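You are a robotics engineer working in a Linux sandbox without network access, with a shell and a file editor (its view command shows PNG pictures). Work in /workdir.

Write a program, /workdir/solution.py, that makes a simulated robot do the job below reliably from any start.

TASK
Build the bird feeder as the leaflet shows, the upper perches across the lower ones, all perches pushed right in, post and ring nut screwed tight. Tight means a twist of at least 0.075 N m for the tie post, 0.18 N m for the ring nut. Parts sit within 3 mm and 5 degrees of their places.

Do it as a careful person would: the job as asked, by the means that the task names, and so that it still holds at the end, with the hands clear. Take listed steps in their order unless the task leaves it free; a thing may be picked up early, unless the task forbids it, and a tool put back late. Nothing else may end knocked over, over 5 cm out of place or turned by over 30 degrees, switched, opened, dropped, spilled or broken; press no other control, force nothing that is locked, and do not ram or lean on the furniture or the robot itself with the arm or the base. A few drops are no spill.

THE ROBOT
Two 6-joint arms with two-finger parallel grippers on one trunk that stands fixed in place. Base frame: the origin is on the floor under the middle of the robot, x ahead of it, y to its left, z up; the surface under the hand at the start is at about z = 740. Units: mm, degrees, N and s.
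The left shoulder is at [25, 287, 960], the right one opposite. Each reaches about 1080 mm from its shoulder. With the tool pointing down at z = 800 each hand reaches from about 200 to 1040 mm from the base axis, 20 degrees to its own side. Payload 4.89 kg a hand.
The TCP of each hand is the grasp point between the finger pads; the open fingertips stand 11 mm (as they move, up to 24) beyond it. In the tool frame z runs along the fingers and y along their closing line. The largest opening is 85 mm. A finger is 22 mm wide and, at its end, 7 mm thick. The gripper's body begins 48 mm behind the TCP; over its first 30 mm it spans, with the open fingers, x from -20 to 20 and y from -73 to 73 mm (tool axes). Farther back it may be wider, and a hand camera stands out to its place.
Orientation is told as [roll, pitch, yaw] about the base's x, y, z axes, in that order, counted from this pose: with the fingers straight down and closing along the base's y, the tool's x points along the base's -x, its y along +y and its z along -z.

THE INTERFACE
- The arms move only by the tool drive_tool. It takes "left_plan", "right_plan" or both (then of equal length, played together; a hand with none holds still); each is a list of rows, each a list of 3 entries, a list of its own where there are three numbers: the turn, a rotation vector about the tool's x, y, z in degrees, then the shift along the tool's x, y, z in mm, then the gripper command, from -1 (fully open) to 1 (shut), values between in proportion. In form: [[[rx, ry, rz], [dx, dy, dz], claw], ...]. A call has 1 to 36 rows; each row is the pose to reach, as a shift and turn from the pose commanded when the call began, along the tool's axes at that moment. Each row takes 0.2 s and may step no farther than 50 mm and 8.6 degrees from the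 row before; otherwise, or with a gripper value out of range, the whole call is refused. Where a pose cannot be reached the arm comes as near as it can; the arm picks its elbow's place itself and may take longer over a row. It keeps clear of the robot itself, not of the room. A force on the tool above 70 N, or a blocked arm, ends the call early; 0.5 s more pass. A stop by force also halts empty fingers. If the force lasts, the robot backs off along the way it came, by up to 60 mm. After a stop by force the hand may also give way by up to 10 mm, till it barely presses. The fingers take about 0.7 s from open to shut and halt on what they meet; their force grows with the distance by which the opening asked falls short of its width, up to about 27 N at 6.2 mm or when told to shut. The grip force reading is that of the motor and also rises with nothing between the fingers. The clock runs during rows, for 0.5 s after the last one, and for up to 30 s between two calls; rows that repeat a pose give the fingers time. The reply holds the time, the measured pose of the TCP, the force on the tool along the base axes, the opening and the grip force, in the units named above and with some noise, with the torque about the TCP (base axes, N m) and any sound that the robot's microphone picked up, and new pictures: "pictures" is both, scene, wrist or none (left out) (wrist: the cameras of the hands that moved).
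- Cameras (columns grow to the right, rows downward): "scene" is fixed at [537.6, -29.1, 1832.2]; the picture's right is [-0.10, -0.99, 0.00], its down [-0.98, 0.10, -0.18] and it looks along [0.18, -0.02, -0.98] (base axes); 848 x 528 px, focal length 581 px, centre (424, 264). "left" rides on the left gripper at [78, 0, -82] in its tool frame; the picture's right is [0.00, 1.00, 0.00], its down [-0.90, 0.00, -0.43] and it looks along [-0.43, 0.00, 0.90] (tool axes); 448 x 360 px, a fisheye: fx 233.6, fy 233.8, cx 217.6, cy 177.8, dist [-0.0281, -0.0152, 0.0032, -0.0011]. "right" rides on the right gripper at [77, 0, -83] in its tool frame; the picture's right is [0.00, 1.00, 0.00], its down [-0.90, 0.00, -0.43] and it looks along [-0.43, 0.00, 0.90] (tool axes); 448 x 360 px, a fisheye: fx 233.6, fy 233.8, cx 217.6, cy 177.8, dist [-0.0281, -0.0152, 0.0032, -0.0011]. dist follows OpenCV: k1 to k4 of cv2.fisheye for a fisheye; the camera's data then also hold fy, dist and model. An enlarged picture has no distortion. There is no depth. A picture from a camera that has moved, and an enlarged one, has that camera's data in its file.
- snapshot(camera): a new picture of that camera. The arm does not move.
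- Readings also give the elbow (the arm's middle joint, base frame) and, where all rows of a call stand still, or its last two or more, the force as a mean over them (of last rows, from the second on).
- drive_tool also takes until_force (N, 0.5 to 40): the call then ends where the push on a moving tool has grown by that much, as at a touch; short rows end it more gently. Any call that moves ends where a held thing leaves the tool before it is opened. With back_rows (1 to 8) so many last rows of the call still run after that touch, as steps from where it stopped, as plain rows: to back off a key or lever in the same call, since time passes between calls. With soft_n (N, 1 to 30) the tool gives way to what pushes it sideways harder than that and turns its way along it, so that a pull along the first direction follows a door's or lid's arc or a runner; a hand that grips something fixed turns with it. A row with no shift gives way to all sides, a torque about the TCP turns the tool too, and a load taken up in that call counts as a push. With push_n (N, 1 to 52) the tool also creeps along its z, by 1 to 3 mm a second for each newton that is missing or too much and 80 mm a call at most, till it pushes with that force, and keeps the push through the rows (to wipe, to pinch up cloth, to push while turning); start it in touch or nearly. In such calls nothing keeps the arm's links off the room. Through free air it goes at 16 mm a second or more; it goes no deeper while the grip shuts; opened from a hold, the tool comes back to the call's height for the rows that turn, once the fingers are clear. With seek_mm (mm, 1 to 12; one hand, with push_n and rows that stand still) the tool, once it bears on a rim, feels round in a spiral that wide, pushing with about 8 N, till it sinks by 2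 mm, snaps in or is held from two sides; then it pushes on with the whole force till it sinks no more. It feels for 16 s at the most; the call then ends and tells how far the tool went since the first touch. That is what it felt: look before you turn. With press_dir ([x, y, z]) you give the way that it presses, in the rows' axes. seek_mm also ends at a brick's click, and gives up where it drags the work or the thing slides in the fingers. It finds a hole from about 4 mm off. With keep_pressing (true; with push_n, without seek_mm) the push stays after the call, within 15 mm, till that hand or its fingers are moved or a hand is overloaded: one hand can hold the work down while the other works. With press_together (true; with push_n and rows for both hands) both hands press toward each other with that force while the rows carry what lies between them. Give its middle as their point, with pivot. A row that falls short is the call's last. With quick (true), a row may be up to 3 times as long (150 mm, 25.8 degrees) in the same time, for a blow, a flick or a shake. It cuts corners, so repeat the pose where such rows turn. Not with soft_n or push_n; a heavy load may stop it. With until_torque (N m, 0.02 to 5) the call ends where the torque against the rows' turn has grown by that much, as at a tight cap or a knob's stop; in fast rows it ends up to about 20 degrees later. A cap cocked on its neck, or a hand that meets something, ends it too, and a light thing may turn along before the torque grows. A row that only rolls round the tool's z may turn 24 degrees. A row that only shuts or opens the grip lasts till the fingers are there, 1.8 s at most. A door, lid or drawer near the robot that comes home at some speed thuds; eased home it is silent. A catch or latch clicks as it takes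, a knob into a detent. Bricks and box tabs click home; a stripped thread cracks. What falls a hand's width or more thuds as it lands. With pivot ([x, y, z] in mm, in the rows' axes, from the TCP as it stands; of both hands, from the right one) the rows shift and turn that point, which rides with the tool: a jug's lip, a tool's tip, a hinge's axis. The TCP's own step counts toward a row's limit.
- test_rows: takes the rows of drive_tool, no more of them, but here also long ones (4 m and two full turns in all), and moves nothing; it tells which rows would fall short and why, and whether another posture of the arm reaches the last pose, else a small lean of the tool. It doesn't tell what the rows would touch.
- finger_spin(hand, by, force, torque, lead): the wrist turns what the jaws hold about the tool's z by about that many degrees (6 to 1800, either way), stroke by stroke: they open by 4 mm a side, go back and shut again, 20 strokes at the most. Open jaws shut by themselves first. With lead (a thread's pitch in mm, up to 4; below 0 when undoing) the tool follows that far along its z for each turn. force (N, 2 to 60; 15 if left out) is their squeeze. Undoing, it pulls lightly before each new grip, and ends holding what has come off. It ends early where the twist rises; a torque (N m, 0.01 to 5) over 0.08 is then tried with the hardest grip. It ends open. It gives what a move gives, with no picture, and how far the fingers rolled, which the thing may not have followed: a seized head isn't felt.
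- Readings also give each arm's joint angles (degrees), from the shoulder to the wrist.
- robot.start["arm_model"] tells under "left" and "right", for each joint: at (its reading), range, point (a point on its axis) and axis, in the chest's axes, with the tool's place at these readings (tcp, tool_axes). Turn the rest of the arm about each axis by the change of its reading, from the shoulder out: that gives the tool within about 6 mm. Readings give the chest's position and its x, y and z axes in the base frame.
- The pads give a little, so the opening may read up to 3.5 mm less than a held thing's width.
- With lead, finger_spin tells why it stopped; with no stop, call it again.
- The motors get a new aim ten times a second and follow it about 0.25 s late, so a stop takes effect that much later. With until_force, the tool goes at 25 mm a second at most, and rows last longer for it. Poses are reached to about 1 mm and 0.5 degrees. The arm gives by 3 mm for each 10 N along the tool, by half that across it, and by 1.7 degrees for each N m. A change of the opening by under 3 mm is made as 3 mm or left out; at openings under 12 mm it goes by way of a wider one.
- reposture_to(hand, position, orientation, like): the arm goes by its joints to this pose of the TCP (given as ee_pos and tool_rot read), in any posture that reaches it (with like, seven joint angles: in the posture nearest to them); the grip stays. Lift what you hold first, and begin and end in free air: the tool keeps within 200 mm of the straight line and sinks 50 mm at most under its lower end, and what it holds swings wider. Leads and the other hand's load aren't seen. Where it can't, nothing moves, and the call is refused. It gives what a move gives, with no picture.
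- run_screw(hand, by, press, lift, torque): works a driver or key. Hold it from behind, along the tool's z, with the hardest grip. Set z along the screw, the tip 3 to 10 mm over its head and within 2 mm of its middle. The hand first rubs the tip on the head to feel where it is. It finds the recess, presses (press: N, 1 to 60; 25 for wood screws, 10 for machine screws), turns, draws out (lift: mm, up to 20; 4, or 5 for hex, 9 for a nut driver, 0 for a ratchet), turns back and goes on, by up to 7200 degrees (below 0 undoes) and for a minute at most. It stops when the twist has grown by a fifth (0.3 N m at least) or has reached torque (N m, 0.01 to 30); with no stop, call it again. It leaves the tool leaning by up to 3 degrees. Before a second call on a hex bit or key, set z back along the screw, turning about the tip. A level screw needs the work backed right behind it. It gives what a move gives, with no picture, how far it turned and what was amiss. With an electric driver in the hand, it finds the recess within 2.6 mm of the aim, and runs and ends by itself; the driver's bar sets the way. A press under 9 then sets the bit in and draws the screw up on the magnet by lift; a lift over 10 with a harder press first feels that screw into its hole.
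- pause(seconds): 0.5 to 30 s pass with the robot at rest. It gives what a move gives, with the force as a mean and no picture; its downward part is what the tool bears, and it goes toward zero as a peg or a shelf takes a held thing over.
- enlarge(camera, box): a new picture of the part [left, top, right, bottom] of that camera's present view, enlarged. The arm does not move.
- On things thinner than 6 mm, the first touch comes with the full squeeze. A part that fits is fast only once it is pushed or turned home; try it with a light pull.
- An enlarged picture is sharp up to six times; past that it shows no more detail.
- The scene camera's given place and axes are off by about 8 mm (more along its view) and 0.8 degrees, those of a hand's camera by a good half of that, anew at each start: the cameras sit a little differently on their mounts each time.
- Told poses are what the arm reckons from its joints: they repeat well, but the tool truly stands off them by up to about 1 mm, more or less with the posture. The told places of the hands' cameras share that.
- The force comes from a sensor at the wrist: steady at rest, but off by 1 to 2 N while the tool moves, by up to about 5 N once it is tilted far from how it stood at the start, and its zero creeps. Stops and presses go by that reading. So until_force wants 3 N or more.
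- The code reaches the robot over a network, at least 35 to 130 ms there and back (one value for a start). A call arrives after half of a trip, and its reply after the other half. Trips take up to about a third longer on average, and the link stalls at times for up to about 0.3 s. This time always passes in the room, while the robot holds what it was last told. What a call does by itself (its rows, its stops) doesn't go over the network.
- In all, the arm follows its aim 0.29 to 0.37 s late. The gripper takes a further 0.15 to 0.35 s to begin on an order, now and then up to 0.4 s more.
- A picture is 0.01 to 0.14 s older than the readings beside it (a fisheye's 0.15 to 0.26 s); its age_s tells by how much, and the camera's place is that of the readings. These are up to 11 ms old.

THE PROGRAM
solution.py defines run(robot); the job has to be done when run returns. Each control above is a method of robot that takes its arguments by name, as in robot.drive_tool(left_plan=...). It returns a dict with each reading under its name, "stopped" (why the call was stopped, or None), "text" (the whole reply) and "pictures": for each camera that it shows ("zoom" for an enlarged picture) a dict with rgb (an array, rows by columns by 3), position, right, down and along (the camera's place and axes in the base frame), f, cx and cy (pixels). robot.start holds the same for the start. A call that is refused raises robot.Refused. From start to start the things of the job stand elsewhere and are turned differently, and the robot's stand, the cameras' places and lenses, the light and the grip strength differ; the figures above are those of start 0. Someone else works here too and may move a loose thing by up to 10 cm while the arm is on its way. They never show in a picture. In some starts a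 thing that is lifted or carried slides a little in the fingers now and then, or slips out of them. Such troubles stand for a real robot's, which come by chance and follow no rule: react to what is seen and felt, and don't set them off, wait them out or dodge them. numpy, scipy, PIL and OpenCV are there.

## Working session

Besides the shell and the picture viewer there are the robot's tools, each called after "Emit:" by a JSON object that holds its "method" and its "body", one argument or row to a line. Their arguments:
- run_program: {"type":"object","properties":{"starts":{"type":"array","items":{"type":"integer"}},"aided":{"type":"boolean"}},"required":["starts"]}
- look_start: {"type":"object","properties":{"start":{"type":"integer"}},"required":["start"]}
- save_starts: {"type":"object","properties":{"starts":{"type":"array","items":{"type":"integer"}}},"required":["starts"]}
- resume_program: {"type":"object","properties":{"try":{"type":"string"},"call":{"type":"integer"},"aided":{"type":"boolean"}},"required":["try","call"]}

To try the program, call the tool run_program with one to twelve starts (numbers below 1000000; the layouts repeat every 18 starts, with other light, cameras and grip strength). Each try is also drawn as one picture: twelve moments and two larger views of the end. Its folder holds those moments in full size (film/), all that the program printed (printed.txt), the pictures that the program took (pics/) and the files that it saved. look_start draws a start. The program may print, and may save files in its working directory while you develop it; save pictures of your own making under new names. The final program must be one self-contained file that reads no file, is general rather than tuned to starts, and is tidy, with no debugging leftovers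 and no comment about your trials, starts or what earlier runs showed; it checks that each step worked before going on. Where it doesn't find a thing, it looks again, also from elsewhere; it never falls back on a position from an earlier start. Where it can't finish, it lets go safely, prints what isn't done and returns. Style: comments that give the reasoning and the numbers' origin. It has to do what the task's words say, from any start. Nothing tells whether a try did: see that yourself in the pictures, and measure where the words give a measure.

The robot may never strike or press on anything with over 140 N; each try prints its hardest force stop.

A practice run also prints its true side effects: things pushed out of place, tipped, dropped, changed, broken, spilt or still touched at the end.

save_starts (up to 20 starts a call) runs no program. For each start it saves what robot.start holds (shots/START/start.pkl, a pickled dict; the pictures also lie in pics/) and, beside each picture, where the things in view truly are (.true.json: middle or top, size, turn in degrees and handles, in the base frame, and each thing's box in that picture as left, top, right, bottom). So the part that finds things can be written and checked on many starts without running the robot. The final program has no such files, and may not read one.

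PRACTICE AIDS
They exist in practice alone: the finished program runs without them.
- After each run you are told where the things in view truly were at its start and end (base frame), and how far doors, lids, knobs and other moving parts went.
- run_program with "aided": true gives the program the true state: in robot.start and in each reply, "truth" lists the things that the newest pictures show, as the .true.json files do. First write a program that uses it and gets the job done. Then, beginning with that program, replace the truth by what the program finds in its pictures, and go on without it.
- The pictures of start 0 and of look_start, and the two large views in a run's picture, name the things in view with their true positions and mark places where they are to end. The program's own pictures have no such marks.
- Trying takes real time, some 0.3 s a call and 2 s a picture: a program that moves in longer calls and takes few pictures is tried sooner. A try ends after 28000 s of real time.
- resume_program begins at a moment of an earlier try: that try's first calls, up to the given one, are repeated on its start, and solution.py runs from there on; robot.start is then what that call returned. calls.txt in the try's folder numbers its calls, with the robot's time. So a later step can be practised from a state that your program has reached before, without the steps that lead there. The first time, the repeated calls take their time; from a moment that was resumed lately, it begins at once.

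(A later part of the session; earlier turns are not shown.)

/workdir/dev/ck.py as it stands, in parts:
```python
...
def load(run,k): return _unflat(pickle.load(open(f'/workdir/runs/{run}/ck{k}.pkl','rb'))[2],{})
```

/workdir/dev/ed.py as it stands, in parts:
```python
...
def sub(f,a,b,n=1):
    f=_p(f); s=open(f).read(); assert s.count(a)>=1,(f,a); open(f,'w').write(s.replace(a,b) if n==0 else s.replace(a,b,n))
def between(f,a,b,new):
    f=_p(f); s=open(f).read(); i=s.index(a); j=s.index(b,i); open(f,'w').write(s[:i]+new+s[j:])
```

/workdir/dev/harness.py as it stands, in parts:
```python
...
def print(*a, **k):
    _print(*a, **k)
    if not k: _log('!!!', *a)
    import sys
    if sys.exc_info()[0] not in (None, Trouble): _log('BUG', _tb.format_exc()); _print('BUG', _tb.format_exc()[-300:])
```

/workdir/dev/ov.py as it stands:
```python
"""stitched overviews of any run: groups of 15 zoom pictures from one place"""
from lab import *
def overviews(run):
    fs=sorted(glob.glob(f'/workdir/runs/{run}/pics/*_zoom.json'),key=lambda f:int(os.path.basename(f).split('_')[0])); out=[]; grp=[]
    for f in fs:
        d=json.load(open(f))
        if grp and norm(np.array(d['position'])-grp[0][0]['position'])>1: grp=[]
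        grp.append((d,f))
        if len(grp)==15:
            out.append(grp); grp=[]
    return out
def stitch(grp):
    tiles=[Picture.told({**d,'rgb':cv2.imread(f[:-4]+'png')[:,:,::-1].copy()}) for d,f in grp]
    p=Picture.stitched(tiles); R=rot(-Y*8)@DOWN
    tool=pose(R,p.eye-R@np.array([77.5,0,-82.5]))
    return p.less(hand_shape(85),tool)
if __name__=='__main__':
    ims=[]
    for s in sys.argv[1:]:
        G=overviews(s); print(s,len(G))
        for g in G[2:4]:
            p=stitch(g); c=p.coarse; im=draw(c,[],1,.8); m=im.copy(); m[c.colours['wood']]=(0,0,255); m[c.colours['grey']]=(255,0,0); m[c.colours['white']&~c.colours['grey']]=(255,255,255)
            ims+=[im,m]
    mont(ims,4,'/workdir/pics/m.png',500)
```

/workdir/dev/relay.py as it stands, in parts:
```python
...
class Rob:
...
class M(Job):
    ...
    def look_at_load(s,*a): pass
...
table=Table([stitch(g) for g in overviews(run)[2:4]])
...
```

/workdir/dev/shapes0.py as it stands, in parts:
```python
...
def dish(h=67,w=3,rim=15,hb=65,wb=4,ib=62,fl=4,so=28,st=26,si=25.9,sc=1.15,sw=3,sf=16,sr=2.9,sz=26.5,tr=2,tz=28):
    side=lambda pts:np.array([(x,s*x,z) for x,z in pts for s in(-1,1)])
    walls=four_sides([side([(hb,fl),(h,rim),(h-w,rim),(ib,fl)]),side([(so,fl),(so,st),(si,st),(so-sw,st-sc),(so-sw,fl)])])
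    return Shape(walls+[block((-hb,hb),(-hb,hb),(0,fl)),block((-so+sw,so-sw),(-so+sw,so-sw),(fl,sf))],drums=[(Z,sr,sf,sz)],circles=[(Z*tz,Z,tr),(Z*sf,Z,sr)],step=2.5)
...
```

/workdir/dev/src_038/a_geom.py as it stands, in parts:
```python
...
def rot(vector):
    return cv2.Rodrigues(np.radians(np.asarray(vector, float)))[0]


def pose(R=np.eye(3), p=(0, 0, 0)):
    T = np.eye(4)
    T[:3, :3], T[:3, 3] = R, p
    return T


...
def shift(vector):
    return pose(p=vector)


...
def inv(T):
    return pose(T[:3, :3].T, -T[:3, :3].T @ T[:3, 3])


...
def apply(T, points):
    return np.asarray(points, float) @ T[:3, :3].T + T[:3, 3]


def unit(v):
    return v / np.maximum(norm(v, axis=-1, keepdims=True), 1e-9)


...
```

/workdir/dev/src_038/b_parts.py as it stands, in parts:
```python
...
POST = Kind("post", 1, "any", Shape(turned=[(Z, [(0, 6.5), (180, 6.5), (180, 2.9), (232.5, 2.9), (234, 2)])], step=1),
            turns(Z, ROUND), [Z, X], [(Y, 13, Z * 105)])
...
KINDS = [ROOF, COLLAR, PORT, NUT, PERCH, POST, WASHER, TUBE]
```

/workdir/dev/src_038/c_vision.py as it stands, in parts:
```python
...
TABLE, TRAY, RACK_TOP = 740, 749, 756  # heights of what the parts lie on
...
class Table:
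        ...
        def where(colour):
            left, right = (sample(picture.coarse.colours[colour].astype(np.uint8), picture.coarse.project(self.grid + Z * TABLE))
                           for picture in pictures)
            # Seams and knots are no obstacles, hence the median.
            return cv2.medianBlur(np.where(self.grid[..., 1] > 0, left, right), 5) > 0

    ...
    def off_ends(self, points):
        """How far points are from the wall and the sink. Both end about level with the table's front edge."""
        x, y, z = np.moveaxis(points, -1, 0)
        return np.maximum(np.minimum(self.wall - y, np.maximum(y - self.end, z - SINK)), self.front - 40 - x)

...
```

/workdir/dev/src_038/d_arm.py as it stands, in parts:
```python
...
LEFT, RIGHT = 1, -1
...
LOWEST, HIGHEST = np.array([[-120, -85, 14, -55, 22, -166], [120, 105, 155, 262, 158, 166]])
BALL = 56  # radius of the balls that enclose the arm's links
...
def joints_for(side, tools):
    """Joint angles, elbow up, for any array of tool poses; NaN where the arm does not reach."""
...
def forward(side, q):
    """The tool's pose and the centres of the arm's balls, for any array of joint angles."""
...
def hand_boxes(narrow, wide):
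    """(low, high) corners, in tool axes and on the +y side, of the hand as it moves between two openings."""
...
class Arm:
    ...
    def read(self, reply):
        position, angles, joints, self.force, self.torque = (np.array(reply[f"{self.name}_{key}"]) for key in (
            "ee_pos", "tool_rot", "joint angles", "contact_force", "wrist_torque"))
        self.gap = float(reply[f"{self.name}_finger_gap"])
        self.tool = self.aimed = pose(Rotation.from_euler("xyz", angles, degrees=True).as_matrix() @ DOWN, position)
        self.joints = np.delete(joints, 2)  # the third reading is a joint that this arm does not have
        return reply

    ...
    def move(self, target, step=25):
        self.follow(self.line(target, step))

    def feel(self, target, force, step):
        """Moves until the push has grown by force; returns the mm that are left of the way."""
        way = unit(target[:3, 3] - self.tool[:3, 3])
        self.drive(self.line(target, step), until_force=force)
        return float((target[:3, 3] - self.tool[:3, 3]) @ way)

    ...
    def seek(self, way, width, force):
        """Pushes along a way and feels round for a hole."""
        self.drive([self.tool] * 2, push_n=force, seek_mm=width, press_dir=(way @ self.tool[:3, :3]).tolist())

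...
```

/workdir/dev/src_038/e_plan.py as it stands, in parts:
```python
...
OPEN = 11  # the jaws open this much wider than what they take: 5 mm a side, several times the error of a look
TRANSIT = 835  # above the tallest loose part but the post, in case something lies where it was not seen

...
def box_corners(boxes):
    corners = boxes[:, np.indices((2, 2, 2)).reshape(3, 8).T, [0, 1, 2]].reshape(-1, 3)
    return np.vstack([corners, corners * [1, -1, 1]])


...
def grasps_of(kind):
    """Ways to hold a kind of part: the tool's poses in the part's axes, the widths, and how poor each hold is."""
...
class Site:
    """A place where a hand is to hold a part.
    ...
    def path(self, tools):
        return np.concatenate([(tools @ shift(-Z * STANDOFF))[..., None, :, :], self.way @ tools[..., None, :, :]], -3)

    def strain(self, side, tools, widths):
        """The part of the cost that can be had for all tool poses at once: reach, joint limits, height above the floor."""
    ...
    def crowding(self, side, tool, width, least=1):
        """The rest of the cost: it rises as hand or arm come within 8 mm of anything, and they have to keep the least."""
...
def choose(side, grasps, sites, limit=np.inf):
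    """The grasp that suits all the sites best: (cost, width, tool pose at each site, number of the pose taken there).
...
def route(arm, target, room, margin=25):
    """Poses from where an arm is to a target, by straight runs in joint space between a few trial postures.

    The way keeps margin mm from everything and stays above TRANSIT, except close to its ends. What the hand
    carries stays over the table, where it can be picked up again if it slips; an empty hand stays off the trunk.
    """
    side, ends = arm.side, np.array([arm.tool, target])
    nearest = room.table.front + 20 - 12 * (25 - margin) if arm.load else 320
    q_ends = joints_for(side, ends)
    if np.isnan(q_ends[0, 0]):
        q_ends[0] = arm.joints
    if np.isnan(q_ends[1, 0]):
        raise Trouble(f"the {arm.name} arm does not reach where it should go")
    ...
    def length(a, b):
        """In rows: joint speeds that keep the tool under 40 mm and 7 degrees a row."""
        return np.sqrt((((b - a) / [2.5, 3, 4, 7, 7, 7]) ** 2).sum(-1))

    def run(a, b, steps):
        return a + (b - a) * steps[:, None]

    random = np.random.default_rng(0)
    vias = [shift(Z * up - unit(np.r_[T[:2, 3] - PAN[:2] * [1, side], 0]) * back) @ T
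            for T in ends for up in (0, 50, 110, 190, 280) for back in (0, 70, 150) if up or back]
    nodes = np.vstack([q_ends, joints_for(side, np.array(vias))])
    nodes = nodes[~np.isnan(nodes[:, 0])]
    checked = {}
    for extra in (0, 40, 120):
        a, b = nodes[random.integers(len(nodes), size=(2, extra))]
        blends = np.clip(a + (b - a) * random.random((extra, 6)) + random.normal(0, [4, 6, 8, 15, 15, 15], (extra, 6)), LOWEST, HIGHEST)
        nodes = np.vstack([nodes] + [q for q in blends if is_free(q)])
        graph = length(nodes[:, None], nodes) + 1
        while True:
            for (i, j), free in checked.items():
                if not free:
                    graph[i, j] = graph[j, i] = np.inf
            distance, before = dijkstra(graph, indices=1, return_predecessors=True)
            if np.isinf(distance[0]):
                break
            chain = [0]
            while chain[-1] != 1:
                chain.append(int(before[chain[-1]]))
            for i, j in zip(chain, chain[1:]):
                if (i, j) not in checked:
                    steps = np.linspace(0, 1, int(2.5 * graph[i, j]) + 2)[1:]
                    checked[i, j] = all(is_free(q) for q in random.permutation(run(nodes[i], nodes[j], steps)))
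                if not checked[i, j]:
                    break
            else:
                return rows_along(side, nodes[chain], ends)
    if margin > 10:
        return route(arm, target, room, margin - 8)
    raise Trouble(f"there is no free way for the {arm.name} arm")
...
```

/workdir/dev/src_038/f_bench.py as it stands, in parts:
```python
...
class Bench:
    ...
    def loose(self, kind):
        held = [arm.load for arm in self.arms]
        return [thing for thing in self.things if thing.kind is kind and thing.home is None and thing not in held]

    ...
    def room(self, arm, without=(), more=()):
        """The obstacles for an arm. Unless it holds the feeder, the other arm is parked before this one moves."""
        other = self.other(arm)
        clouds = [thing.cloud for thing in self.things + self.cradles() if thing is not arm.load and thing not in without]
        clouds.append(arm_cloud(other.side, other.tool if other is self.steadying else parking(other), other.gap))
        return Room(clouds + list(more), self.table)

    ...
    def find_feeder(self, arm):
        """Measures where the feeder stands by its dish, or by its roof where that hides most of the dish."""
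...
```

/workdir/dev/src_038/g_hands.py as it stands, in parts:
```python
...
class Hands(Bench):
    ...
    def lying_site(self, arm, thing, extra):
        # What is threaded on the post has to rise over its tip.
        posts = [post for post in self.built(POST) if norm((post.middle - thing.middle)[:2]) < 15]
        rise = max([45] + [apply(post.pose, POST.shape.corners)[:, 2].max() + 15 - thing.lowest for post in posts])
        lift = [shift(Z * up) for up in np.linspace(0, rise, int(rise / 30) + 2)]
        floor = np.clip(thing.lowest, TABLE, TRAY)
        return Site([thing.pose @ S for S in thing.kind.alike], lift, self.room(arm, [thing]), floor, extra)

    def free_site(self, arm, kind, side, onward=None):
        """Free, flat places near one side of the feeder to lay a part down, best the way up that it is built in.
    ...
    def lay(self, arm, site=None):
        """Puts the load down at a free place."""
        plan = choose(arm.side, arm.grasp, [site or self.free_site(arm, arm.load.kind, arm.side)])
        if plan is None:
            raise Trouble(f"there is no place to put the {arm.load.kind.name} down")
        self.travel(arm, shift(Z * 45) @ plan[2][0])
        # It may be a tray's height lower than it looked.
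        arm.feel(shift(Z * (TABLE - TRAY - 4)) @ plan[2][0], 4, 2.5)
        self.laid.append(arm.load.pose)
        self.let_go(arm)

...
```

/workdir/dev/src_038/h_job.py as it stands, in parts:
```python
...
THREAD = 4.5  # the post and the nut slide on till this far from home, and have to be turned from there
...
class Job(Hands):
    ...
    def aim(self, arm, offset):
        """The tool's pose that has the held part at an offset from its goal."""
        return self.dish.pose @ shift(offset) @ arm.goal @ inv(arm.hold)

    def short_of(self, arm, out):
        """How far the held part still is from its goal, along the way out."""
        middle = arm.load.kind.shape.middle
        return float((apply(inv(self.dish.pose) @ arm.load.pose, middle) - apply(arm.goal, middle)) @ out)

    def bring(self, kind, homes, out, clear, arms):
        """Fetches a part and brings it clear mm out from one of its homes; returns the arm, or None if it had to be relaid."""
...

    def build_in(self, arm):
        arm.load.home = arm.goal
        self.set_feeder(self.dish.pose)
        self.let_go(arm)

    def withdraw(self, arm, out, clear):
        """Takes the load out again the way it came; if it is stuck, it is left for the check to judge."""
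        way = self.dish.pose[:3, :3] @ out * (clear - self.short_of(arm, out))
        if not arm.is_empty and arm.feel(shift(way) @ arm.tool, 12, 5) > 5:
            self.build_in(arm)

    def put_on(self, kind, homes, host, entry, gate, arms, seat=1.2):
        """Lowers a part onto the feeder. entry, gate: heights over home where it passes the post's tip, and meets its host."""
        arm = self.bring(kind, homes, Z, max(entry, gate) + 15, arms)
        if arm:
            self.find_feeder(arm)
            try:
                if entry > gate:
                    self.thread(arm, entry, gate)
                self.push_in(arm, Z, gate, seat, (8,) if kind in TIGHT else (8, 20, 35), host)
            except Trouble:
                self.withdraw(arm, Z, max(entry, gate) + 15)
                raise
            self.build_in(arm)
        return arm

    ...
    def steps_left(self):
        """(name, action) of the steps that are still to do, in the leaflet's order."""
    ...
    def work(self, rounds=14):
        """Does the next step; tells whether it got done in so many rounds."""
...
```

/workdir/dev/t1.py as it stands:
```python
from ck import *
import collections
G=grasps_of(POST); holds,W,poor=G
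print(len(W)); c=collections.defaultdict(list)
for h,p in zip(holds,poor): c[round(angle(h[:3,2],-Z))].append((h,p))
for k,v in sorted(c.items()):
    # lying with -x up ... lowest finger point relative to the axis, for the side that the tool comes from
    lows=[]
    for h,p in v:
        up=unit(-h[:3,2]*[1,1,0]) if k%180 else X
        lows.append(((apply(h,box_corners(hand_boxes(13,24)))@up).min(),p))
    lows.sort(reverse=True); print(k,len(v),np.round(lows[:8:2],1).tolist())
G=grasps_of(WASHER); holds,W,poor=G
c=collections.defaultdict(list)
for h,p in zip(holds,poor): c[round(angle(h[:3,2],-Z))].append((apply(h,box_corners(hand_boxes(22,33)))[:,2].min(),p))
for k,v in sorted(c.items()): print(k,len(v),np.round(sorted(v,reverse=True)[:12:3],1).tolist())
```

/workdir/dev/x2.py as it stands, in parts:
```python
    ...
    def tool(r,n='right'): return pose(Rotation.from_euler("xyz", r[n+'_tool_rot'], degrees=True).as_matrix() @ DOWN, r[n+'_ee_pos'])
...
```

```bash
cd /workdir; cat dev/ed.py; cat /tmp/t1.py; cat dev/lab.py | head -40; cat dev/ck.py; cat dev/x_drop.py; ls runs | tail -15
```

```text
def _p(f): return '/workdir/'+f if '/' in f else f'/workdir/src/{f}.py'
def sub(f,a,b,n=1):
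    f=_p(f); s=open(f).read(); assert s.count(a)>=1,(f,a); open(f,'w').write(s.replace(a,b) if n==0 else s.replace(a,b,n))
def between(f,a,b,new):
    f=_p(f); s=open(f).read(); i=s.index(a); j=s.index(b,i); open(f,'w').write(s[:i]+new+s[j:])
from ck import *
import resource,time
j=load('040_start166',1); j.place=j.dish.pose[:2,3]; j.laid=[]
m=lambda: resource.getrusage(0).ru_maxrss//1024
print(m())
for kind in KINDS:
    t=time.time()
    s=j.free_site(j.right,kind,RIGHT); g=grasps_of(kind)
    p=choose(RIGHT,g,[s])
    print(kind.name,len(s.poses),len(g[0]),m(),round(time.time()-t,1))
"""offline helpers on top of the real sources"""
import sys,pickle,inspect,glob,json,time,os
sys.path.insert(0,'/workdir/dev')
from mont import mont
for _f in sorted(glob.glob('/workdir/src/[a-y]_*.py')): exec(compile(open(_f).read(),_f,'exec'))
np.set_printoptions(precision=2,suppress=True,linewidth=200)
def draw(p,items,scale=2,g=.6):
    im=((p.rgb[:,:,::-1]/255.)**g*255).astype(np.uint8)
    im=cv2.resize(im,None,fx=scale,fy=scale,interpolation=cv2.INTER_CUBIC if scale>1 else cv2.INTER_AREA)
    for k,(sh,T,*bl) in enumerate(items):
        for x,y in p.lines(sh,T,*bl)[1]:
            cv2.circle(im,(int(((x+.5)*scale-.5)*16),int(((y+.5)*scale-.5)*16)),12,[(0,0,255),(255,0,255),(255,255,0)][k%3],-1,cv2.LINE_AA,4)
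    return im
def lines5(p,shape,T,blockers=()):
    eye=apply(inv(T),p.eye); P,xy,ac,l=p.lines(shape,T,blockers)
    allp=apply(T,shape.points+shape.radii[:,None]*unit(np.cross(shape.directions,shape.points-eye)))
    return P,xy,ac,l,cKDTree(allp).query(P)[1]
def defaults(fn): return {k:float(v.default) for k,v in inspect.signature(fn).parameters.items()}
def shapefit(fn,par,free,pics,Ts,iters=(4,3,3,2,2,2),view_sigma=(.5,.5,.5,.3,.3,.3),blockers=None):
    par=dict(par); T0=[T.copy() for T in Ts]; Ts=list(Ts); n=len(free); m=len(pics); p0=np.array([par[k] for k in free])
    for r in iters:
        sh=fn(**par); D=[]
        for k in free:
            s2=fn(**{**par,k:par[k]+.004})
            f=lambda s:np.c_[s.points,s.radii,np.abs(s.directions)]
            dist,j=cKDTree(f(s2)).query(f(sh))
            D.append(np.where(dist[:,None]<.02,np.c_[s2.points[j]-sh.points,s2.radii[j]-sh.radii]/.004,0))
        D=np.array(D).reshape(n,len(sh.points),4); Js=[];O=[];S=[]
        for v,(p,T) in enumerate(zip(pics,Ts)):
            P,xy,ac,l,idx=lines5(p,sh,T,blockers[v] if blockers else ()); o,s,_=p.edges_near(xy,ac,r)
            J=np.zeros((len(o),n+6*m)); J[:,n+6*v:n+6*v+6]=np.c_[l,np.radians(np.cross(P-T[:3,3],l))]
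            side=unit(np.cross(sh.directions[idx]@T[:3,:3].T,P-p.eye))
            J[:,:n]=np.einsum('knj,nj->nk',D[:,idx,:3],l@T[:3,:3])+D[:,idx,3].T*(side*l).sum(1)[:,None]
            Js.append(J);O.append(o);S.append(s)
        J=np.vstack(Js);o=np.concatenate(O);s=np.concatenate(S)
        pr=np.r_[np.full(n,1.),np.tile(1/np.array(view_sigma)**2,m)]
        cur=np.r_[np.array([par[k] for k in free])-p0,np.concatenate([np.r_[T[:3,3]-A[:3,3],six(T@inv(A))[3:]] for T,A in zip(Ts,T0)])]
        d=np.zeros(J.shape[1])
        for it in range(5):
            w=s**2/(1+((o-J@d)/(r*.3))**2)**2
"""load a checkpoint offline"""
from lab import *
import lab
_KINDS = {k.name + str(k.count): k for k in KINDS + [DISH, LEAFLET, HOLDER, FOOT, CRADLE]}; _KINDS["holder1"]=HOLDER
def _unflat(o, memo):
    if o[0] == '@robot': return None
    if o[0] == '@kind': return _KINDS[o[1]]
    if o[0] == '@ref': return memo[o[1]]
    if o[0] == '@obj':
        x = memo[o[1]] = object.__new__(getattr(lab,o[2]))
        for k, v in o[3].items(): setattr(x, k, _unflat(v, memo))
        return x
    if o[0] == '@dict': return dict(_unflat(v, memo) for v in o[1])
    if o[0] == '@seq': return {'list': list, 'tuple': tuple}[o[1]](_unflat(v, memo) for v in o[2])
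    return o[1]
def load(run,k): return _unflat(pickle.load(open(f'/workdir/runs/{run}/ck{k}.pkl','rb'))[2],{})
def _dump(p): return dict(rgb=cv2.imencode('.png', p.rgb)[1], camera=p.camera, f=p.f, centre=p.centre)
def _truth(job):
    for a in job.arms: job.travel(a, parking(a))
    _ROBOT.snapshot(camera='scene'); return _ROBOT.truth
def EXTRA(job):
    rng = np.random.default_rng(int(_os.getcwd().split('start')[-1])); out = []
    def over():
        job.surveys = 0; ps = job.overviews(); out.append(dict(pics=[_dump(p) for p in ps], truth=_truth(job), job=_pk.loads(_pk.dumps(_flat(job, {}))))); _pk.dump(out, open('drops.pkl', 'wb'))
    over(); job.set_dish()
    names = dict(perch='perch', tube='seed tube', washer='rain washer', port='feeding port', post='tie post', collar='port collar', roof='feeder roof'); names['ring nut'] = 'ring nut'
    for n, kind in enumerate([PERCH, TUBE, WASHER, NUT, PERCH, PORT, PERCH, TUBE, PORT, PERCH, COLLAR, ROOF, POST]):
        try:
            if not job.take(kind, job.arms, lambda arm: job.free_site(arm, kind, arm.side)): _log('cannot take', kind.name); continue
            arm = job.left if job.left.load else job.right
            h = rng.choice([85, 260]) if kind is not POST else 60
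            for _ in range(30):
                p = np.array([job.table.front + rng.uniform(110, 260), job.dish.middle[1] + arm.side * rng.uniform(-20, 160), TABLE + h])
                at = shift(p - np.r_[arm.load.middle[:2], arm.load.lowest]) @ arm.tool
                A, B = shift(Y * arm.side * 90) @ at, shift(Y * arm.side * -70) @ at
                if not np.isnan(joints_for(arm.side, np.array([A, B]))).any() and min(job.room(arm).hand_slack(T, hand_boxes(0, 85), 25) for T in (A, at, B)) > 20: break
            job.travel(arm, A); thing = arm.load; arm.load = None
            ys = [10, 30, 60, 90, 120, 145, 160, 160, 160]; g = float(np.clip(1 - 2 * (arm.gap + 14) / 85, -1, 1))
            rows = [[[0, 0, 0], (arm.tool[:3, :3].T @ (Y * -arm.side * y)).tolist(), 1. if k < 1 else g] for k, y in enumerate(ys)]
            arm.read(_ROBOT.drive_tool(**{arm.name + '_plan': rows})); arm.asked = arm.gap
            job.lose(thing); _ROBOT.pause(seconds=3); tr = _truth(job)
            c = [np.array(t['centre']) for t in tr if t['name'] == names[kind.name]]
            old = [np.array(t['centre']) for t in (out[-1].get('last') or out[-1]['truth']) if t['name'] == names[kind.name]]
            new = [x for x in c if all(norm(x - o) > 4 for o in old)]; out[-1]['last'] = tr
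            _print(f'DROP {kind.name} h{h} at {p[:2].round()} front {job.table.front} ->', [(x - p * [1, 1, 0]).round().tolist() for x in new])
        except Trouble as e:
            print('trouble', e)
            for a in job.arms:
                if a.load: job.lose(a.load); a.load = None; a.grip(85)
        if n in (3, 7, 12): over()
037_start150
038_start122
038_start140
038_start160
038_start161
038_start163
038_start164
039_start165
039_start166
039_start167
039_start168
040_start165
040_start166
040_start169
040_start170
```

```bash
cd /workdir; cat > /tmp/e1.py <<'EOF'
exec(open('/workdir/dev/ed.py').read())
between('e_plan','    def strain(self','    def crowding(','''    def strain(self, side, holds, widths, wanted=True):
        """For each wanted hold and each pose, the part of the cost that is quick to reckon: reach, joint limits, height."""
        cost = np.full((len(holds), len(self.poses)), np.inf)
        downward = holds[:, :3, 2] @ self.poses[:, 2, :3].T < -.2
        for width in np.unique(widths):
            pairs = np.argwhere(downward & (wanted & (widths == width))[:, None])
            for first in range(0, len(pairs), 10000):  # in batches, as there may be millions
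                g, v = pairs[first:first + 10000].T
                tools = self.poses[v] @ holds[g]
                low = (tools[:, 2, :3] @ box_corners(hand_boxes(width, width + OPEN)).T).min(1) + tools[:, 2, 3]
                g, v, tools, low = (column[low > self.floor + 1] for column in (g, v, tools, low))
                q = joints_for(side, self.path(tools))
                c = (np.maximum(1 - np.minimum(q - LOWEST, HIGHEST - q) / 18, 0) ** 2).sum(2).max(1) * 2
                c += np.maximum(TRAY + 2.5 - low, 0) / 2 + (1 + tools[:, 2, 2]) ** 2 * 2 + np.abs(q[:, 1, 5]) / 600
                c += self.extra(tools) if self.extra else 0
                cost[g, v] = np.where(np.abs(np.diff(q, axis=1)).max((1, 2)) < 100, c, np.inf)
        return cost + self.bias

''')
between('e_plan','    holds, widths, poor = grasps\n    tools = [site.poses','def route(','''    holds, widths, poor = grasps
    costs, total = [], poor
    for site in sites:
        costs.append(site.strain(side, holds, widths, total < limit))
        total = total + costs[-1].min(1)
    done = [np.zeros(cost.shape, bool) for cost in costs]
    for _ in range(8000):
        g = total.argmin()
        if not total[g] < limit:
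            break
        taken = [int(cost[g].argmin()) for cost in costs]
        tools = [site.poses[v] @ holds[g] for site, v in zip(sites, taken)]
        open_ = [s for s, v in enumerate(taken) if not done[s][g, v]]
        if not open_:
            return float(total[g]), float(widths[g]), tools, taken
        s, v = open_[0], taken[open_[0]]
        done[s][g, v] = True
        # A grasp is chosen with a mm to spare, so that it still serves when it has turned out a little otherwise.
        costs[s][g, v] += sites[s].crowding(side, tools[s], widths[g], int(len(holds) > 1))
        total[g] = poor[g] + sum(cost[g].min() for cost in costs)
    return None


def handiness(side, grasps, site, poses):
    """For each pose in which a part might lie in the open, the cost of taking it from there to a site."""
    holds, widths, poor = grasps
    strains = site.strain(side, holds, widths)
    costs = poor + strains.min(1)
    for g in np.flatnonzero(np.isfinite(costs)):
        costs[g] += site.crowding(side, site.poses[strains[g].argmin()] @ holds[g], widths[g])

    def cramped(tools):
        balls = forward(side, joints_for(side, lying.path(tools)))[1]
        return np.where(np.minimum(balls[..., 2] - TRAY, site.room.table.off_ends(balls)).min((1, 2)) > BALL + 12, 0, np.inf)

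    best, lying = np.argsort(costs)[:150], Site(poses, [np.eye(4)], None, extra=cramped)
    return (costs[best, None] + lying.strain(side, holds[best], widths[best])).min(0)


''')
EOF
python3 /tmp/e1.py; cd dev; cat > /tmp/t1.py <<'EOF'
from ck import *
import resource,time
j=load('040_start166',1); j.place=j.dish.pose[:2,3]; j.laid=[]
m=lambda: resource.getrusage(0).ru_maxrss//1024
print(m())
for kind in KINDS:
    t=time.time()
    s=j.free_site(j.right,kind,RIGHT); g=grasps_of(kind); t1=time.time()
    p=choose(RIGHT,g,[s]); t2=time.time()
    th=j.loose(kind)[0]
    p2=choose(RIGHT,g,[j.lying_site(j.right,th,None),s]); t3=time.time()
    home=Site([j.dish.pose@shift(Z*240)@S for S in kind.alike],[np.eye(4),shift(Z*30)],j.room(j.right))
    h=handiness(RIGHT,g,home,s.poses)
    print(kind.name,len(s.poses),len(g[0]),m(),round(t1-t,1),round(t2-t1,1),round(t3-t2,1),round(time.time()-t3,1),p and round(p[0],2),p2 and round(p2[0],2),h.min().round(2))
EOF
python3 -c "exec(open('/tmp/t1.py').read())"
```

```text
98
roof 384 40 124 1.2 0.0 0.0 0.1 7.21 7.22 4.44
collar 384 2088 137 1.1 0.3 0.0 0.5 3.11 None 1.33
port 288 6596 160 2.6 0.5 0.1 0.6 4.51 4.88 2.05
ring nut 1344 2510 213 0.5 1.4 0.4 1.0 6.87 15.05 2.64
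perch 192 2604 213 0.5 0.7 0.5 0.9 11.33 13.38 inf
post 192 1155 213 0.7 0.5 0.2 0.4 29.31 29.85 inf
washer 384 2370 213 0.4 0.2 0.1 0.9 11.81 13.66 inf
tube 384 1082 213 0.5 0.2 0.0 0.4 3.35 None 1.57
```

```bash
cd /workdir; W=190 ./lg 038_start140 2 2 | grep -v "plan " | head -60
```

```text
=== 2 post call 101 sim 134s real
 #102 141s l 26 p[736.8 106. 799.1] r[0. 60. 90.] F[1. 4.2 -2.9] g67.6
 #103 fit dish 0.43 n998 at [736.8 35.8 753.6] moved [0. 0.9 -0.3 0. 0.1 -0. ] vs truth [-0.2 -0.2 -0.4]
 #104 143s l 2 p[736.8 106. 799.2] r[-0. 60. 90.] F[1. 4.5 -2.6] g67.6
 #105 146s l 15 {'until_force': 5} p[736.5 50.9 765.5] r[0. 60. 91.] F[0.5 4.5 -2.7] g67.6
 #106 149s l 1 p[736.5 51.1 765.4] r[0. 60. 91.] F[1. 4.9 -2.7] g56.0
 #107 154s r 17 p[822.9 -278.2 905. ] r[-0. -45. -0.] F[-1.1 3. -1.3] g85.3
 #108 155s r 1 p[822.9 -278.3 905. ] r[-0. -45. -0.] F[-1.2 2.6 -1.1] g24.4
 #109 fit foot 0.55 n273 at [875.8 -278.2 789.2] moved [-1.1 1. 0.1 0.3 0.4 -0.3]
 #109 fit foot 0.55 n273 at [876. -278.2 789. ] moved [-0.1 0. 0. 0. 0. -0.1]
 #110 157s r 2 p[824.3 -278.1 905.9] r[-0. -45. -0.] F[-0.2 2.7 -1.3] g24.4
 #111 161s r 15 {'until_force': 5} p[869.4 -277.9 860.7] r[0. -45. -1.] F[-0.3 3.3 -1.2] g24.4
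 #112 162s r 1 p[869.4 -277.8 860.8] r[0. -45. -1.] F[-0.2 2.8 -1.3] g12.7
 #113 165s r 9 p[869.9 -277.6 905.6] r[0. -45. -1.] F[-0.7 3.2 -1.9] g12.7
 #114 172s r 28 p[734.9 28.8 895.2] r[-0. -45. 90.] F[-0.6 0.7 -0.9] g12.7
 #115 fit post 0.32 n44 at [735.4 35.4 900.4] moved [0.1 -0.3 -0. 0.1 0.3 -0.1]
 #115 fit post 0.36 n44 at [735.1 35.9 900.2] moved [0.4 -0. 0.1 0.2 3. -0.3]
 #116 fit dish 0.39 n731 at [736.5 35.6 753.2] moved [-0.4 -0.2 -0.4 -0.2 0.1 -0. ] vs truth [-0.5 -0.4 -0.8]
 #117 fit dish 0.39 n714 at [736.5 35.6 753.1] moved [0.1 -0. -0.1 -0. 0. 0. ] vs truth [-0.5 -0.4 -0.9]
 #118 173s r 2 p[736.6 29.5 889.1] r[0. -45. 90.] F[-4.4 1.7 14.8] g12.7
 #119 175s r 18 {'until_force': 8} p[736.5 29.5 889.2] r[0. -45. 90.] F[-2.3 -0.2 0.4] g12.7 STOP: the force on the tool changed by as much as was asked
 left 17.8 8
 #120 177s r 2 {'until_force': 10} p[736.3 29.4 889.1] r[0. -45. 89.] F[-1.5 -0.1 -0.3] g12.7 STOP: the force on the tool changed by as much as was asked
 #121 fit post 0.32 n44 at [736.8 36. 894.3] moved [0. -0.2 -0. 0.2 0.2 -0.2]
 #121 fit post 0.35 n44 at [737. 36.1 894.3] moved [0. -0.2 -0. 0. 0.5 -0.1]
 #122 fit dish 0.42 n754 at [736.8 35.4 753. ] moved [0.2 -0.2 -0.1 -0. -0. 0. ] vs truth [-0.2 -0.6 -1. ]
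 #123 178s r 2 p[737. 29.5 889.1] r[0. -45. 90.] F[-6. 0.5 13.9] g12.7
 #124 180s r 18 {'until_force': 8} p[736.8 29.6 889.1] r[0. -45. 90.] F[-2.3 -0.3 -0.1] g12.7 STOP: the force on the tool changed by as much as was asked
 #125 198s r 2 {'push_n': 10, 'seek_mm': 2, 'press_dir': [0.7095517802693205, -0.001343372127591973, 0.7046520179975104]} p[736.4 29.8 889. ] r[0. -45. 89.] F[-0.4 -0.6 7.2] g12.7 the right 
 left 17.7 8
 #126 199s r 2 {'until_force': 10} p[736.5 30. 889. ] r[0. -45. 90.] F[0.2 -1. 0.2] g12.7 STOP: the force on the tool changed by as much as was asked
 #127 fit post 0.32 n44 at [737. 36.6 894.2] moved [0. -0.3 -0. 0.2 0.1 -0.2]
 #127 fit post 0.33 n44 at [737.1 36.6 894.3] moved [-0. -0.2 -0. -0.1 0.2 0.1]
 #128 fit dish 0.43 n754 at [736.8 35.9 753.3] moved [0.1 0.4 0.3 -0. -0. 0.1] vs truth [-0.2 -0.1 -0.7]
 #129 201s r 2 p[736.5 30.4 888.9] r[0. -45. 89.] F[-0.7 -2.1 13.4] g12.7
 #130 203s r 18 {'until_force': 8} p[736. 30.5 888.9] r[0. -45. 89.] F[1.1 -1.6 -0.8] g12.7 STOP: the force on the tool changed by as much as was asked
 #131 220s r 2 {'push_n': 10, 'seek_mm': 3, 'press_dir': [0.7097479159838996, -0.0027511237681582044, 0.7044503723290396]} p[736.1 30.7 888.8] r[1. -45. 88.] F[-2.3 -3.4 6.4] g12.7 the right
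 left 17.3 8
 #132 222s r 2 {'until_force': 10} p[736. 31.1 888.9] r[0. -45. 90.] F[-0.1 -1.4 -0.2] g12.7 STOP: the force on the tool changed by as much as was asked
 #133 fit post 0.25 n44 at [736.5 37.7 894.1] moved [0. -0.3 -0. 0.2 0.1 -0.3]
 #133 fit post 0.31 n44 at [736.6 38.1 894. ] moved [0.3 -0.1 0.1 0.1 2.5 -0.1]
 #134 fit dish 0.43 n745 at [736.4 36.5 753.2] moved [-0.4 0.7 -0.1 -0.1 0. 0.3] vs truth [0.4 -0.5 -0.8]
 #135 223s r 2 p[735.8 31. 888.5] r[1. -47. 90.] F[-0.6 -1.9 12.1] g12.7
 #136 225s r 17 {'until_force': 8} p[735.5 31.3 888.4] r[1. -47. 90.] F[0. -2.3 -0.1] g12.7 STOP: the force on the tool changed by as much as was asked
 #137 243s r 2 {'push_n': 10, 'seek_mm': 4, 'press_dir': [0.7336061904818941, -0.0034864179567197476, 0.6795658924463998]} p[736.6 34.1 888.9] r[1. -47. 93.] F[-3.4 -7.7 5.9] g12.7 the right
 left 17.5 8
 #138 244s r 1 {'until_force': 12} p[737.2 34.9 889.4] r[1. -46. 93.] F[-1.8 -4.6 -3. ] g12.7
!!! post: the post does not go home
 #139 245s r pause {'seconds': 0.5} p[737.1 35. 889.4] r[1. -46. 93.] F[-1.6 -4.9 -2.9] g12.7
 #140 246s r pause {'seconds': 0.5} p[737.1 35. 889.4] r[1. -46. 93.] F[-1.5 -4.6 -3.2] g12.7
 #141 248s l 1 p[736.4 54.2 766.2] r[1. 60. 91.] F[1.1 4.3 -3.3] g66.8
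 #142 250s l 9 p[735.8 108.7 798.2] r[0. 60. 90.] F[0.8 4.1 -2.9] g66.8
 #143 255s l 20 p[351. 398.6 980.2] r[0. -0. -0.] F[0.5 -0.5 -0.1] g66.8
 #144 262s r 28 p[868.3 -275.9 903.4] r[1. -47. -2.] F[-0.6 2.8 -2. ] g12.7
 #145 264s r 25 {'until_force': 4} p[869.8 -277.6 894.6] r[1. -47. -2.] F[-0.1 1.6 -2.7] g12.7 STOP: the force on the tool changed by as much as was asked
 #146 265s r 1 p[868.6 -276.5 895.4] r[1. -47. -2.] F[-1.2 3. -1.1] g23.7
 #147 268s r 9 p[821.2 -277. 939.4] r[1. -47. -2.] F[-0.6 3.7 -1.9] g23.7
 #148 272s r 17 p[350.2 -399.3 979.8] r[0. -0. 0.] F[0.2 0.9 0. ] g23.7
 #149 278s l 23 p[842.8 151.8 1148.8] r[-0. -8. 0.] F[0.3 -0.1 -1. ] g66.8
 #150 279s l 1 p[842.9 151.8 1148.8] r[-0. -8. 0.] F[0.3 -0.1 -0.8] g85.3
```

```bash
cd /workdir; cat > /tmp/e2.py <<'EOF'
exec(open('/workdir/dev/ed.py').read())
sub('e_plan','TRANSIT = 835','TRANSIT = 825')
sub('e_plan','''    carries stays over the table, where it can be picked up again if it slips; an empty hand stays off the trunk.''',
'''    carries stays low over the table, where it can be picked up again if it slips; an empty hand stays off the trunk.''')
sub('e_plan','''    def run(a, b, steps):''','''    def risk(q):
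        """A load that slips bounces on by some 25 mm and a third of its height, which may take it over the table's edge."""
        x, _, z = forward(side, q)[0][:, :3, 3].T
        return 30 * np.exp(np.minimum(room.table.front - x, 0) / (25 + np.maximum(z - TABLE, 0) / 3)) * bool(arm.load)

    def run(a, b, steps):''')
sub('e_plan','''    nodes = np.vstack([q_ends, joints_for(side, np.array(vias))])''','''    for T, way in itertools.product(ends, range(-90, 91, 45) if arm.load else ()):
        vias += [shift(rot(Z * way) @ X * 130 + Z * up) @ T for up in (0, TRANSIT + 12 - apply(T, corners)[:, 2].min())]
    nodes = np.vstack([q_ends, joints_for(side, np.array(vias))])''')
sub('e_plan','''        graph = length(nodes[:, None], nodes) + 1''','''        graph, weights = length(nodes[:, None], nodes) + 1, 1 + risk(nodes)
        graph *= (weights[:, None] + weights) / 2''')
sub('e_plan','''int(2.5 * graph[i, j]) + 2)''','''int(2.5 * length(nodes[i], nodes[j])) + 4)''')
# post
sub('h_job','''    def build_in(self, arm):''','''    def sound(self, arm):
        """Finds how far the post reaches out of the hand, by a touch on the dish's floor between the stud and the socket.

        The post mirrors what is round it, so that a picture hardly tells whether it has slid in the fingers.
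        """
        beside = 14 * unit(arm.tool[:3, 1] @ self.dish.pose[:3, :3] * [1, 1, 0])
        arm.move(self.aim(arm, beside + Z * self.short_of(arm, Z)))
        arm.feel(self.aim(arm, beside - Z * 25), 4, 3)
        arm.load.pose = shift(-Z * (self.short_of(arm, Z) + THREAD)) @ arm.load.pose
        arm.hold = arm.taken = inv(arm.tool) @ arm.load.pose
        arm.move(self.aim(arm, beside + Z * 15), 8)
        self.look_at_load(arm)

    def build_in(self, arm):''')
sub('h_job','''        arm = self.bring(kind, homes, Z, max(entry, gate) + 15, arms)
        if arm:
            self.find_feeder(arm)
            try:
                if entry > gate:''','''        clear = max(entry, gate) + (45 if kind is POST else 15)  # the post may have slid down unseen
        arm = self.bring(kind, homes, Z, clear, arms)
        if arm:
            self.find_feeder(arm)
            try:
                if kind is POST:
                    self.sound(arm)
                if entry > gate:''')
sub('h_job','self.withdraw(arm, Z, max(entry, gate) + 15)','self.withdraw(arm, Z, clear)')
sub('g_hands','''        arm.feel(shift(Z * (TABLE - TRAY - 4)) @ plan[2][0], 4, 2.5)
''','''        left = arm.feel(shift(Z * (TABLE - TRAY - 4)) @ plan[2][0], 4, 2.5)
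        if arm.load.kind is POST and arm.load.pose[2, 2] > .9 and left > 22:
            arm.seek(-Z, 8, 8)  # it stands on its holder's rim
''')
EOF
python3 /tmp/e2.py; cd dev; cat relay.py | head -60
```

```text
"""relay.py RUN STEP [n] [seed]: planning only; the step's part is dropped every way up at random places"""
from ck import *
import lab, traceback, builtins
lab._log=lambda *a:None
class Rob:
    class Refused(Exception): pass
    def __init__(s,j):
        s.job=j; s.w={}; s.rep={'stopped':None}
        for a in j.arms: s.put(a.name,a.side,a.tool,a.gap)
    def put(s,nm,sd,T,g):
        q=joints_for(sd,T); q=np.nan_to_num(q)
        s.rep.update({nm+'_ee_pos':T[:3,3],nm+'_tool_rot':Rotation.from_matrix(T[:3,:3]@DOWN).as_euler('xyz',degrees=True),nm+'_finger_gap':g,nm+'_joint angles':np.insert(q,2,0),nm+'_contact_force':np.zeros(3),nm+'_wrist_torque':np.zeros(3)})
    def drive_tool(s,**kw):
        nm='left' if 'left_plan' in kw else 'right'; sd=1 if nm=='left' else -1
        T0=pose(Rotation.from_euler('xyz',s.rep[nm+'_tool_rot'],degrees=True).as_matrix()@DOWN,s.rep[nm+'_ee_pos']); P=T0
        for r,d,c in kw[nm+'_plan']:
            T=T0@pose(rot(r),d); D=six(inv(P)@T); assert norm(D[:3])<=50 and norm(D[3:])<=8.6,D; P=T
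        a=s.job.left if sd==1 else s.job.right
        if kw.get('until_force') and a.load and a.load.home is None:
            L=T@a.hold; low=apply(L,a.load.kind.shape.corners)[:,2].min(); fl=floor_at(s.job,apply(L,a.load.kind.shape.middle))
            if low<fl: T=shift(Z*(fl-low))@T
        T=T@motion(RNG.normal(0,[.3,.3,.3,.2,.2,.2]))
        g=(1-c)*42.5; s.put(nm,sd,T,g if g>0 else s.w[nm]); return dict(s.rep)
    def finger_spin(s,**k): return {**s.rep,"stopped":"torque asked for","text":""}
    def pause(s,**k): return dict(s.rep)
def floor_at(j,p):
    t=j.table; return TABLE if t.bare[int((p[0]-t.xs[0])/4),int((p[1]-t.ys[0])/4)] else TRAY
class M(Job):
    def amiss(s,*a): return None
    def push_in(s,arm,*a): arm.move(s.aim(arm,Z*0))
    def scout(s,kind): raise KeyError('given up')
    def survey(s): pass
    def look_at_part(s,arm,t): t.measured=True
    def look_at_feeder(s,*a): pass
    def look_at_dish(s,*a): pass
    def look_at_load(s,*a): pass
    def close_on(s,arm,tool,width): s.robot.w[arm.name]=width; Job.close_on(s,arm,tool,width)
    def lay(s,arm,site=None):
        t=arm.load; Job.lay(s,arm,site); s.trace.append(f"{arm.name[0]}{t.pose[2,:3].round().astype(int).tolist()}@{t.middle[:2].round().astype(int).tolist()}".replace(' ',''))
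RNG=np.random.default_rng(int(sys.argv[4]) if len(sys.argv)>4 else 0)
run,step=sys.argv[1],int(sys.argv[2]); n=int(sys.argv[3]) if len(sys.argv)>3 else 1
from ov import overviews,stitch
table=Table([stitch(g) for g in overviews(run)[2:4]])
name=load(run,step).steps_left()[0][0]; kind=[k for k in KINDS if name.startswith(k.name)][0]
ups=kind.ups[1:] if kind is POST else kind.ups
for up in ups*n:
    j=load(run,step); j.__class__=M; j.table.bare=table.bare; j.robot=Rob(j); j.trace=[]
    for a in j.arms: a.robot=j.robot
    if j.steadying: j.free_feeder()
    j.things+=j.cradles()
    for t in j.loose(kind): j.things.remove(t)
    pts=np.vstack([t.cloud[::3] for t in j.things]); tree=cKDTree(pts[:,:2]); side=1 if kind in (PORT,COLLAR,TUBE) else -1
    while True:
        p=np.array([j.table.front+RNG.uniform(40,330),j.dish.middle[1]+side*RNG.uniform(-100,420),0])
        T=shift(p)@turn(Z*RNG.uniform(0,360))@resting_poses(kind,up,floor_at(j,p))[0]; t=Thing(kind,T)
        if tree.query(t.cloud[:,:2])[0].min()>15 and t.cloud[:,0].min()>j.table.front: break
    j.things.append(t); t0=time.time(); msgs=[]; lab.print=lambda *a: msgs.append(a[0][:70])
    try: ok=j.work(8)
    except KeyError: ok=False
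    print('ok  ' if ok else 'FAIL',name,up.round(1),(p[:2]).round(),round(six(T)[5]),' '.join(j.trace),msgs or '',f'{time.time()-t0:.0f}s',flush=True)
```

```bash
cd /workdir/dev; sed -i 's/def look_at_dish(s,\*a): pass/def find_feeder(s,*a): pass\n    def sound(s,*a): pass/' relay.py; cat > dry.py <<'EOF'
"""dry.py RUN...: planning only, the whole job; prints the loads' ways"""
import sys
runs=sys.argv[1:]; sys.argv=['x']
src=open('/workdir/dev/relay.py').read(); exec(src[:src.index('run,step=sys.argv')])
import resource
_r=lab.route
def route(arm,target,room,margin=25):
    t0=time.time(); P=_r(arm,target,room,margin)
    if arm.load and margin==25 and VERBOSE:
        m=np.array([apply(T@arm.hold,arm.load.kind.shape.middle) for T in P]); 
        print(f'  {arm.load.kind.name:8s} {len(P)} rows {time.time()-t0:.1f}s',' '.join(f'{p[0]-room.table.front:.0f},{p[1]:.0f},{p[2]-740:.0f}' for p in m[np.linspace(0,len(m)-1,8).astype(int)]))
    return P
lab.route=route; VERBOSE=len(runs)<3
for run in runs:
    j=load(run,1); j.__class__=M; j.robot=Rob(j); j.trace=[]; t0=time.time(); msgs=[]; lab.print=lambda *a: msgs.append(a[0][:70])
    for a in j.arms: a.robot=j.robot
    try:
        while j.steps_left() and j.work(6): pass
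    except KeyError: pass
    print(run,'left',[n for n,_ in j.steps_left()],j.trace,msgs,f'{time.time()-t0:.0f}s',resource.getrusage(0).ru_maxrss//1024,'MB',flush=True)
EOF
python3 dry.py 038_start164 038_start122
```

```text
  post     27 rows 0.2s 195,-378,197 219,-399,220 286,-469,214 282,-370,206 261,-273,204 213,-152,213 146,-44,233 128,-20,190
  collar   22 rows 0.6s 314,380,110 312,348,150 298,252,196 267,158,245 226,81,291 198,47,309 136,-13,343 128,-20,297
  port     14 rows 0.1s 95,231,95 95,231,120 120,211,120 166,165,115 186,139,111 174,107,109 145,44,105 128,13,103
  port     27 rows 0.2s 135,172,94 158,192,117 226,264,111 218,209,107 203,155,109 174,88,121 138,27,145 128,12,103
  perch    12 rows 0.2s 215,-221,72 200,-225,84 162,-234,111 154,-236,116 152,-209,100 148,-181,84 137,-127,52 128,-100,36
  perch    8 rows 0.2s 97,-219,91 96,-219,116 100,-210,110 108,-191,98 117,-162,78 124,-132,58 127,-111,43 128,-100,36
  tube     19 rows 0.2s 192,279,80 210,241,113 227,168,180 228,119,231 220,71,285 199,46,297 136,-14,331 128,-21,285
  collar   18 rows 0.3s 325,276,92 326,223,126 320,160,167 298,67,231 273,7,275 248,-22,298 195,-25,300 128,-21,297
  port     15 rows 0.1s 250,298,73 248,248,102 240,190,137 227,132,173 218,104,191 197,79,191 151,33,191 126,12,191
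  port     35 rows 0.7s 92,388,79 91,388,177 88,369,141 77,341,116 67,314,119 62,298,148 70,297,168 132,284,66
  port     28 rows 0.2s 132,285,78 132,285,163 144,241,146 180,152,117 221,72,129 254,19,175 231,10,191 129,10,191
  perch    8 rows 0.0s 138,-219,91 137,-219,116 137,-209,117 137,-190,118 136,-161,120 133,-131,122 131,-112,123 129,-102,124
  perch    8 rows 0.0s 180,-219,91 179,-219,116 176,-209,117 169,-188,118 157,-157,120 144,-127,122 134,-108,123 129,-98,124
  tube     22 rows 0.3s 243,180,77 245,152,105 245,124,151 238,98,211 224,76,276 200,48,297 138,-12,331 129,-19,285
  roof     24 rows 0.4s 310,-349,86 310,-349,171 299,-350,219 257,-354,321 237,-319,347 216,-214,326 181,-113,304 129,-19,283
  washer   19 rows 0.2s 70,-319,60 112,-291,87 172,-234,143 199,-194,184 220,-131,248 221,-111,270 178,-62,270 129,-19,270
  ring nut 21 rows 0.1s 106,-334,74 131,-310,97 170,-261,143 199,-207,194 216,-150,247 221,-111,284 177,-62,285 129,-19,284
038_start164 left [] ['l[1,0,0]@[708,284]'] [] 65s 155 MB
  post     27 rows 0.4s 202,-277,182 216,-277,272 207,-277,415 198,-253,428 187,-181,362 152,-91,286 101,-11,225 57,41,190
  collar   19 rows 0.4s 303,333,92 297,284,121 275,197,175 252,141,214 205,64,276 187,41,297 124,37,299 57,41,297
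  port     47 rows 0.3s 245,244,80 185,258,249 187,227,204 192,180,153 191,125,116 187,85,104 153,156,103 56,74,103
  port     26 rows 0.2s 97,406,96 131,407,119 227,405,111 214,352,110 174,249,115 134,177,125 71,91,146 54,71,103
  perch    8 rows 0.0s 101,-118,90 100,-118,115 97,-111,108 91,-98,95 80,-78,75 68,-59,55 59,-47,42 55,-41,36
  perch    16 rows 0.3s 222,-120,71 186,-133,99 161,-140,115 138,-149,115 95,-164,115 85,-156,108 76,-103,75 57,-40,36
  tube     20 rows 0.4s 161,291,78 166,262,99 169,213,154 162,163,227 151,136,275 127,106,298 65,46,331 57,39,285
  collar   43 rows 0.5s 303,447,110 304,566,130 311,500,124 305,375,134 277,247,169 232,127,229 187,39,297 57,39,297
  port     16 rows 0.1s 142,392,94 143,381,118 145,327,115 143,273,111 139,251,115 120,196,137 92,133,164 57,73,191
  port     16 rows 0.0s 102,222,64 103,229,71 104,238,81 105,247,90 106,257,99 107,266,108 108,274,116 108,276,68
  port     22 rows 0.1s 110,273,69 128,251,86 142,226,109 149,203,137 151,180,168 150,166,191 106,118,191 58,74,191
  perch    8 rows 0.0s 168,-124,85 149,-130,105 142,-121,107 128,-105,110 106,-81,115 82,-59,119 66,-45,122 57,-38,124
  perch    22 rows 0.2s 144,-118,76 144,-118,162 164,-115,152 198,-112,112 184,-119,108 147,-132,124 103,-83,123 55,-40,124
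  tube     21 rows 0.3s 195,476,81 202,422,112 202,323,169 183,225,227 153,141,279 126,106,298 64,46,331 56,39,285
  roof     20 rows 0.5s 325,-213,78 311,-165,110 274,-82,171 225,-6,237 193,32,275 156,42,299 68,40,330 56,39,283
  washer   18 rows 0.2s 166,-267,67 171,-267,130 169,-267,206 162,-255,246 151,-196,250 120,-92,259 91,-25,264 56,39,270
  ring nut 39 rows 0.3s 76,-198,87 146,-265,111 191,-260,110 229,-169,151 207,-99,220 143,-46,292 63,34,387 56,39,284
038_start122 left [] ['l[0,0,1]@[784,276]'] [] 46s 156 MB
```

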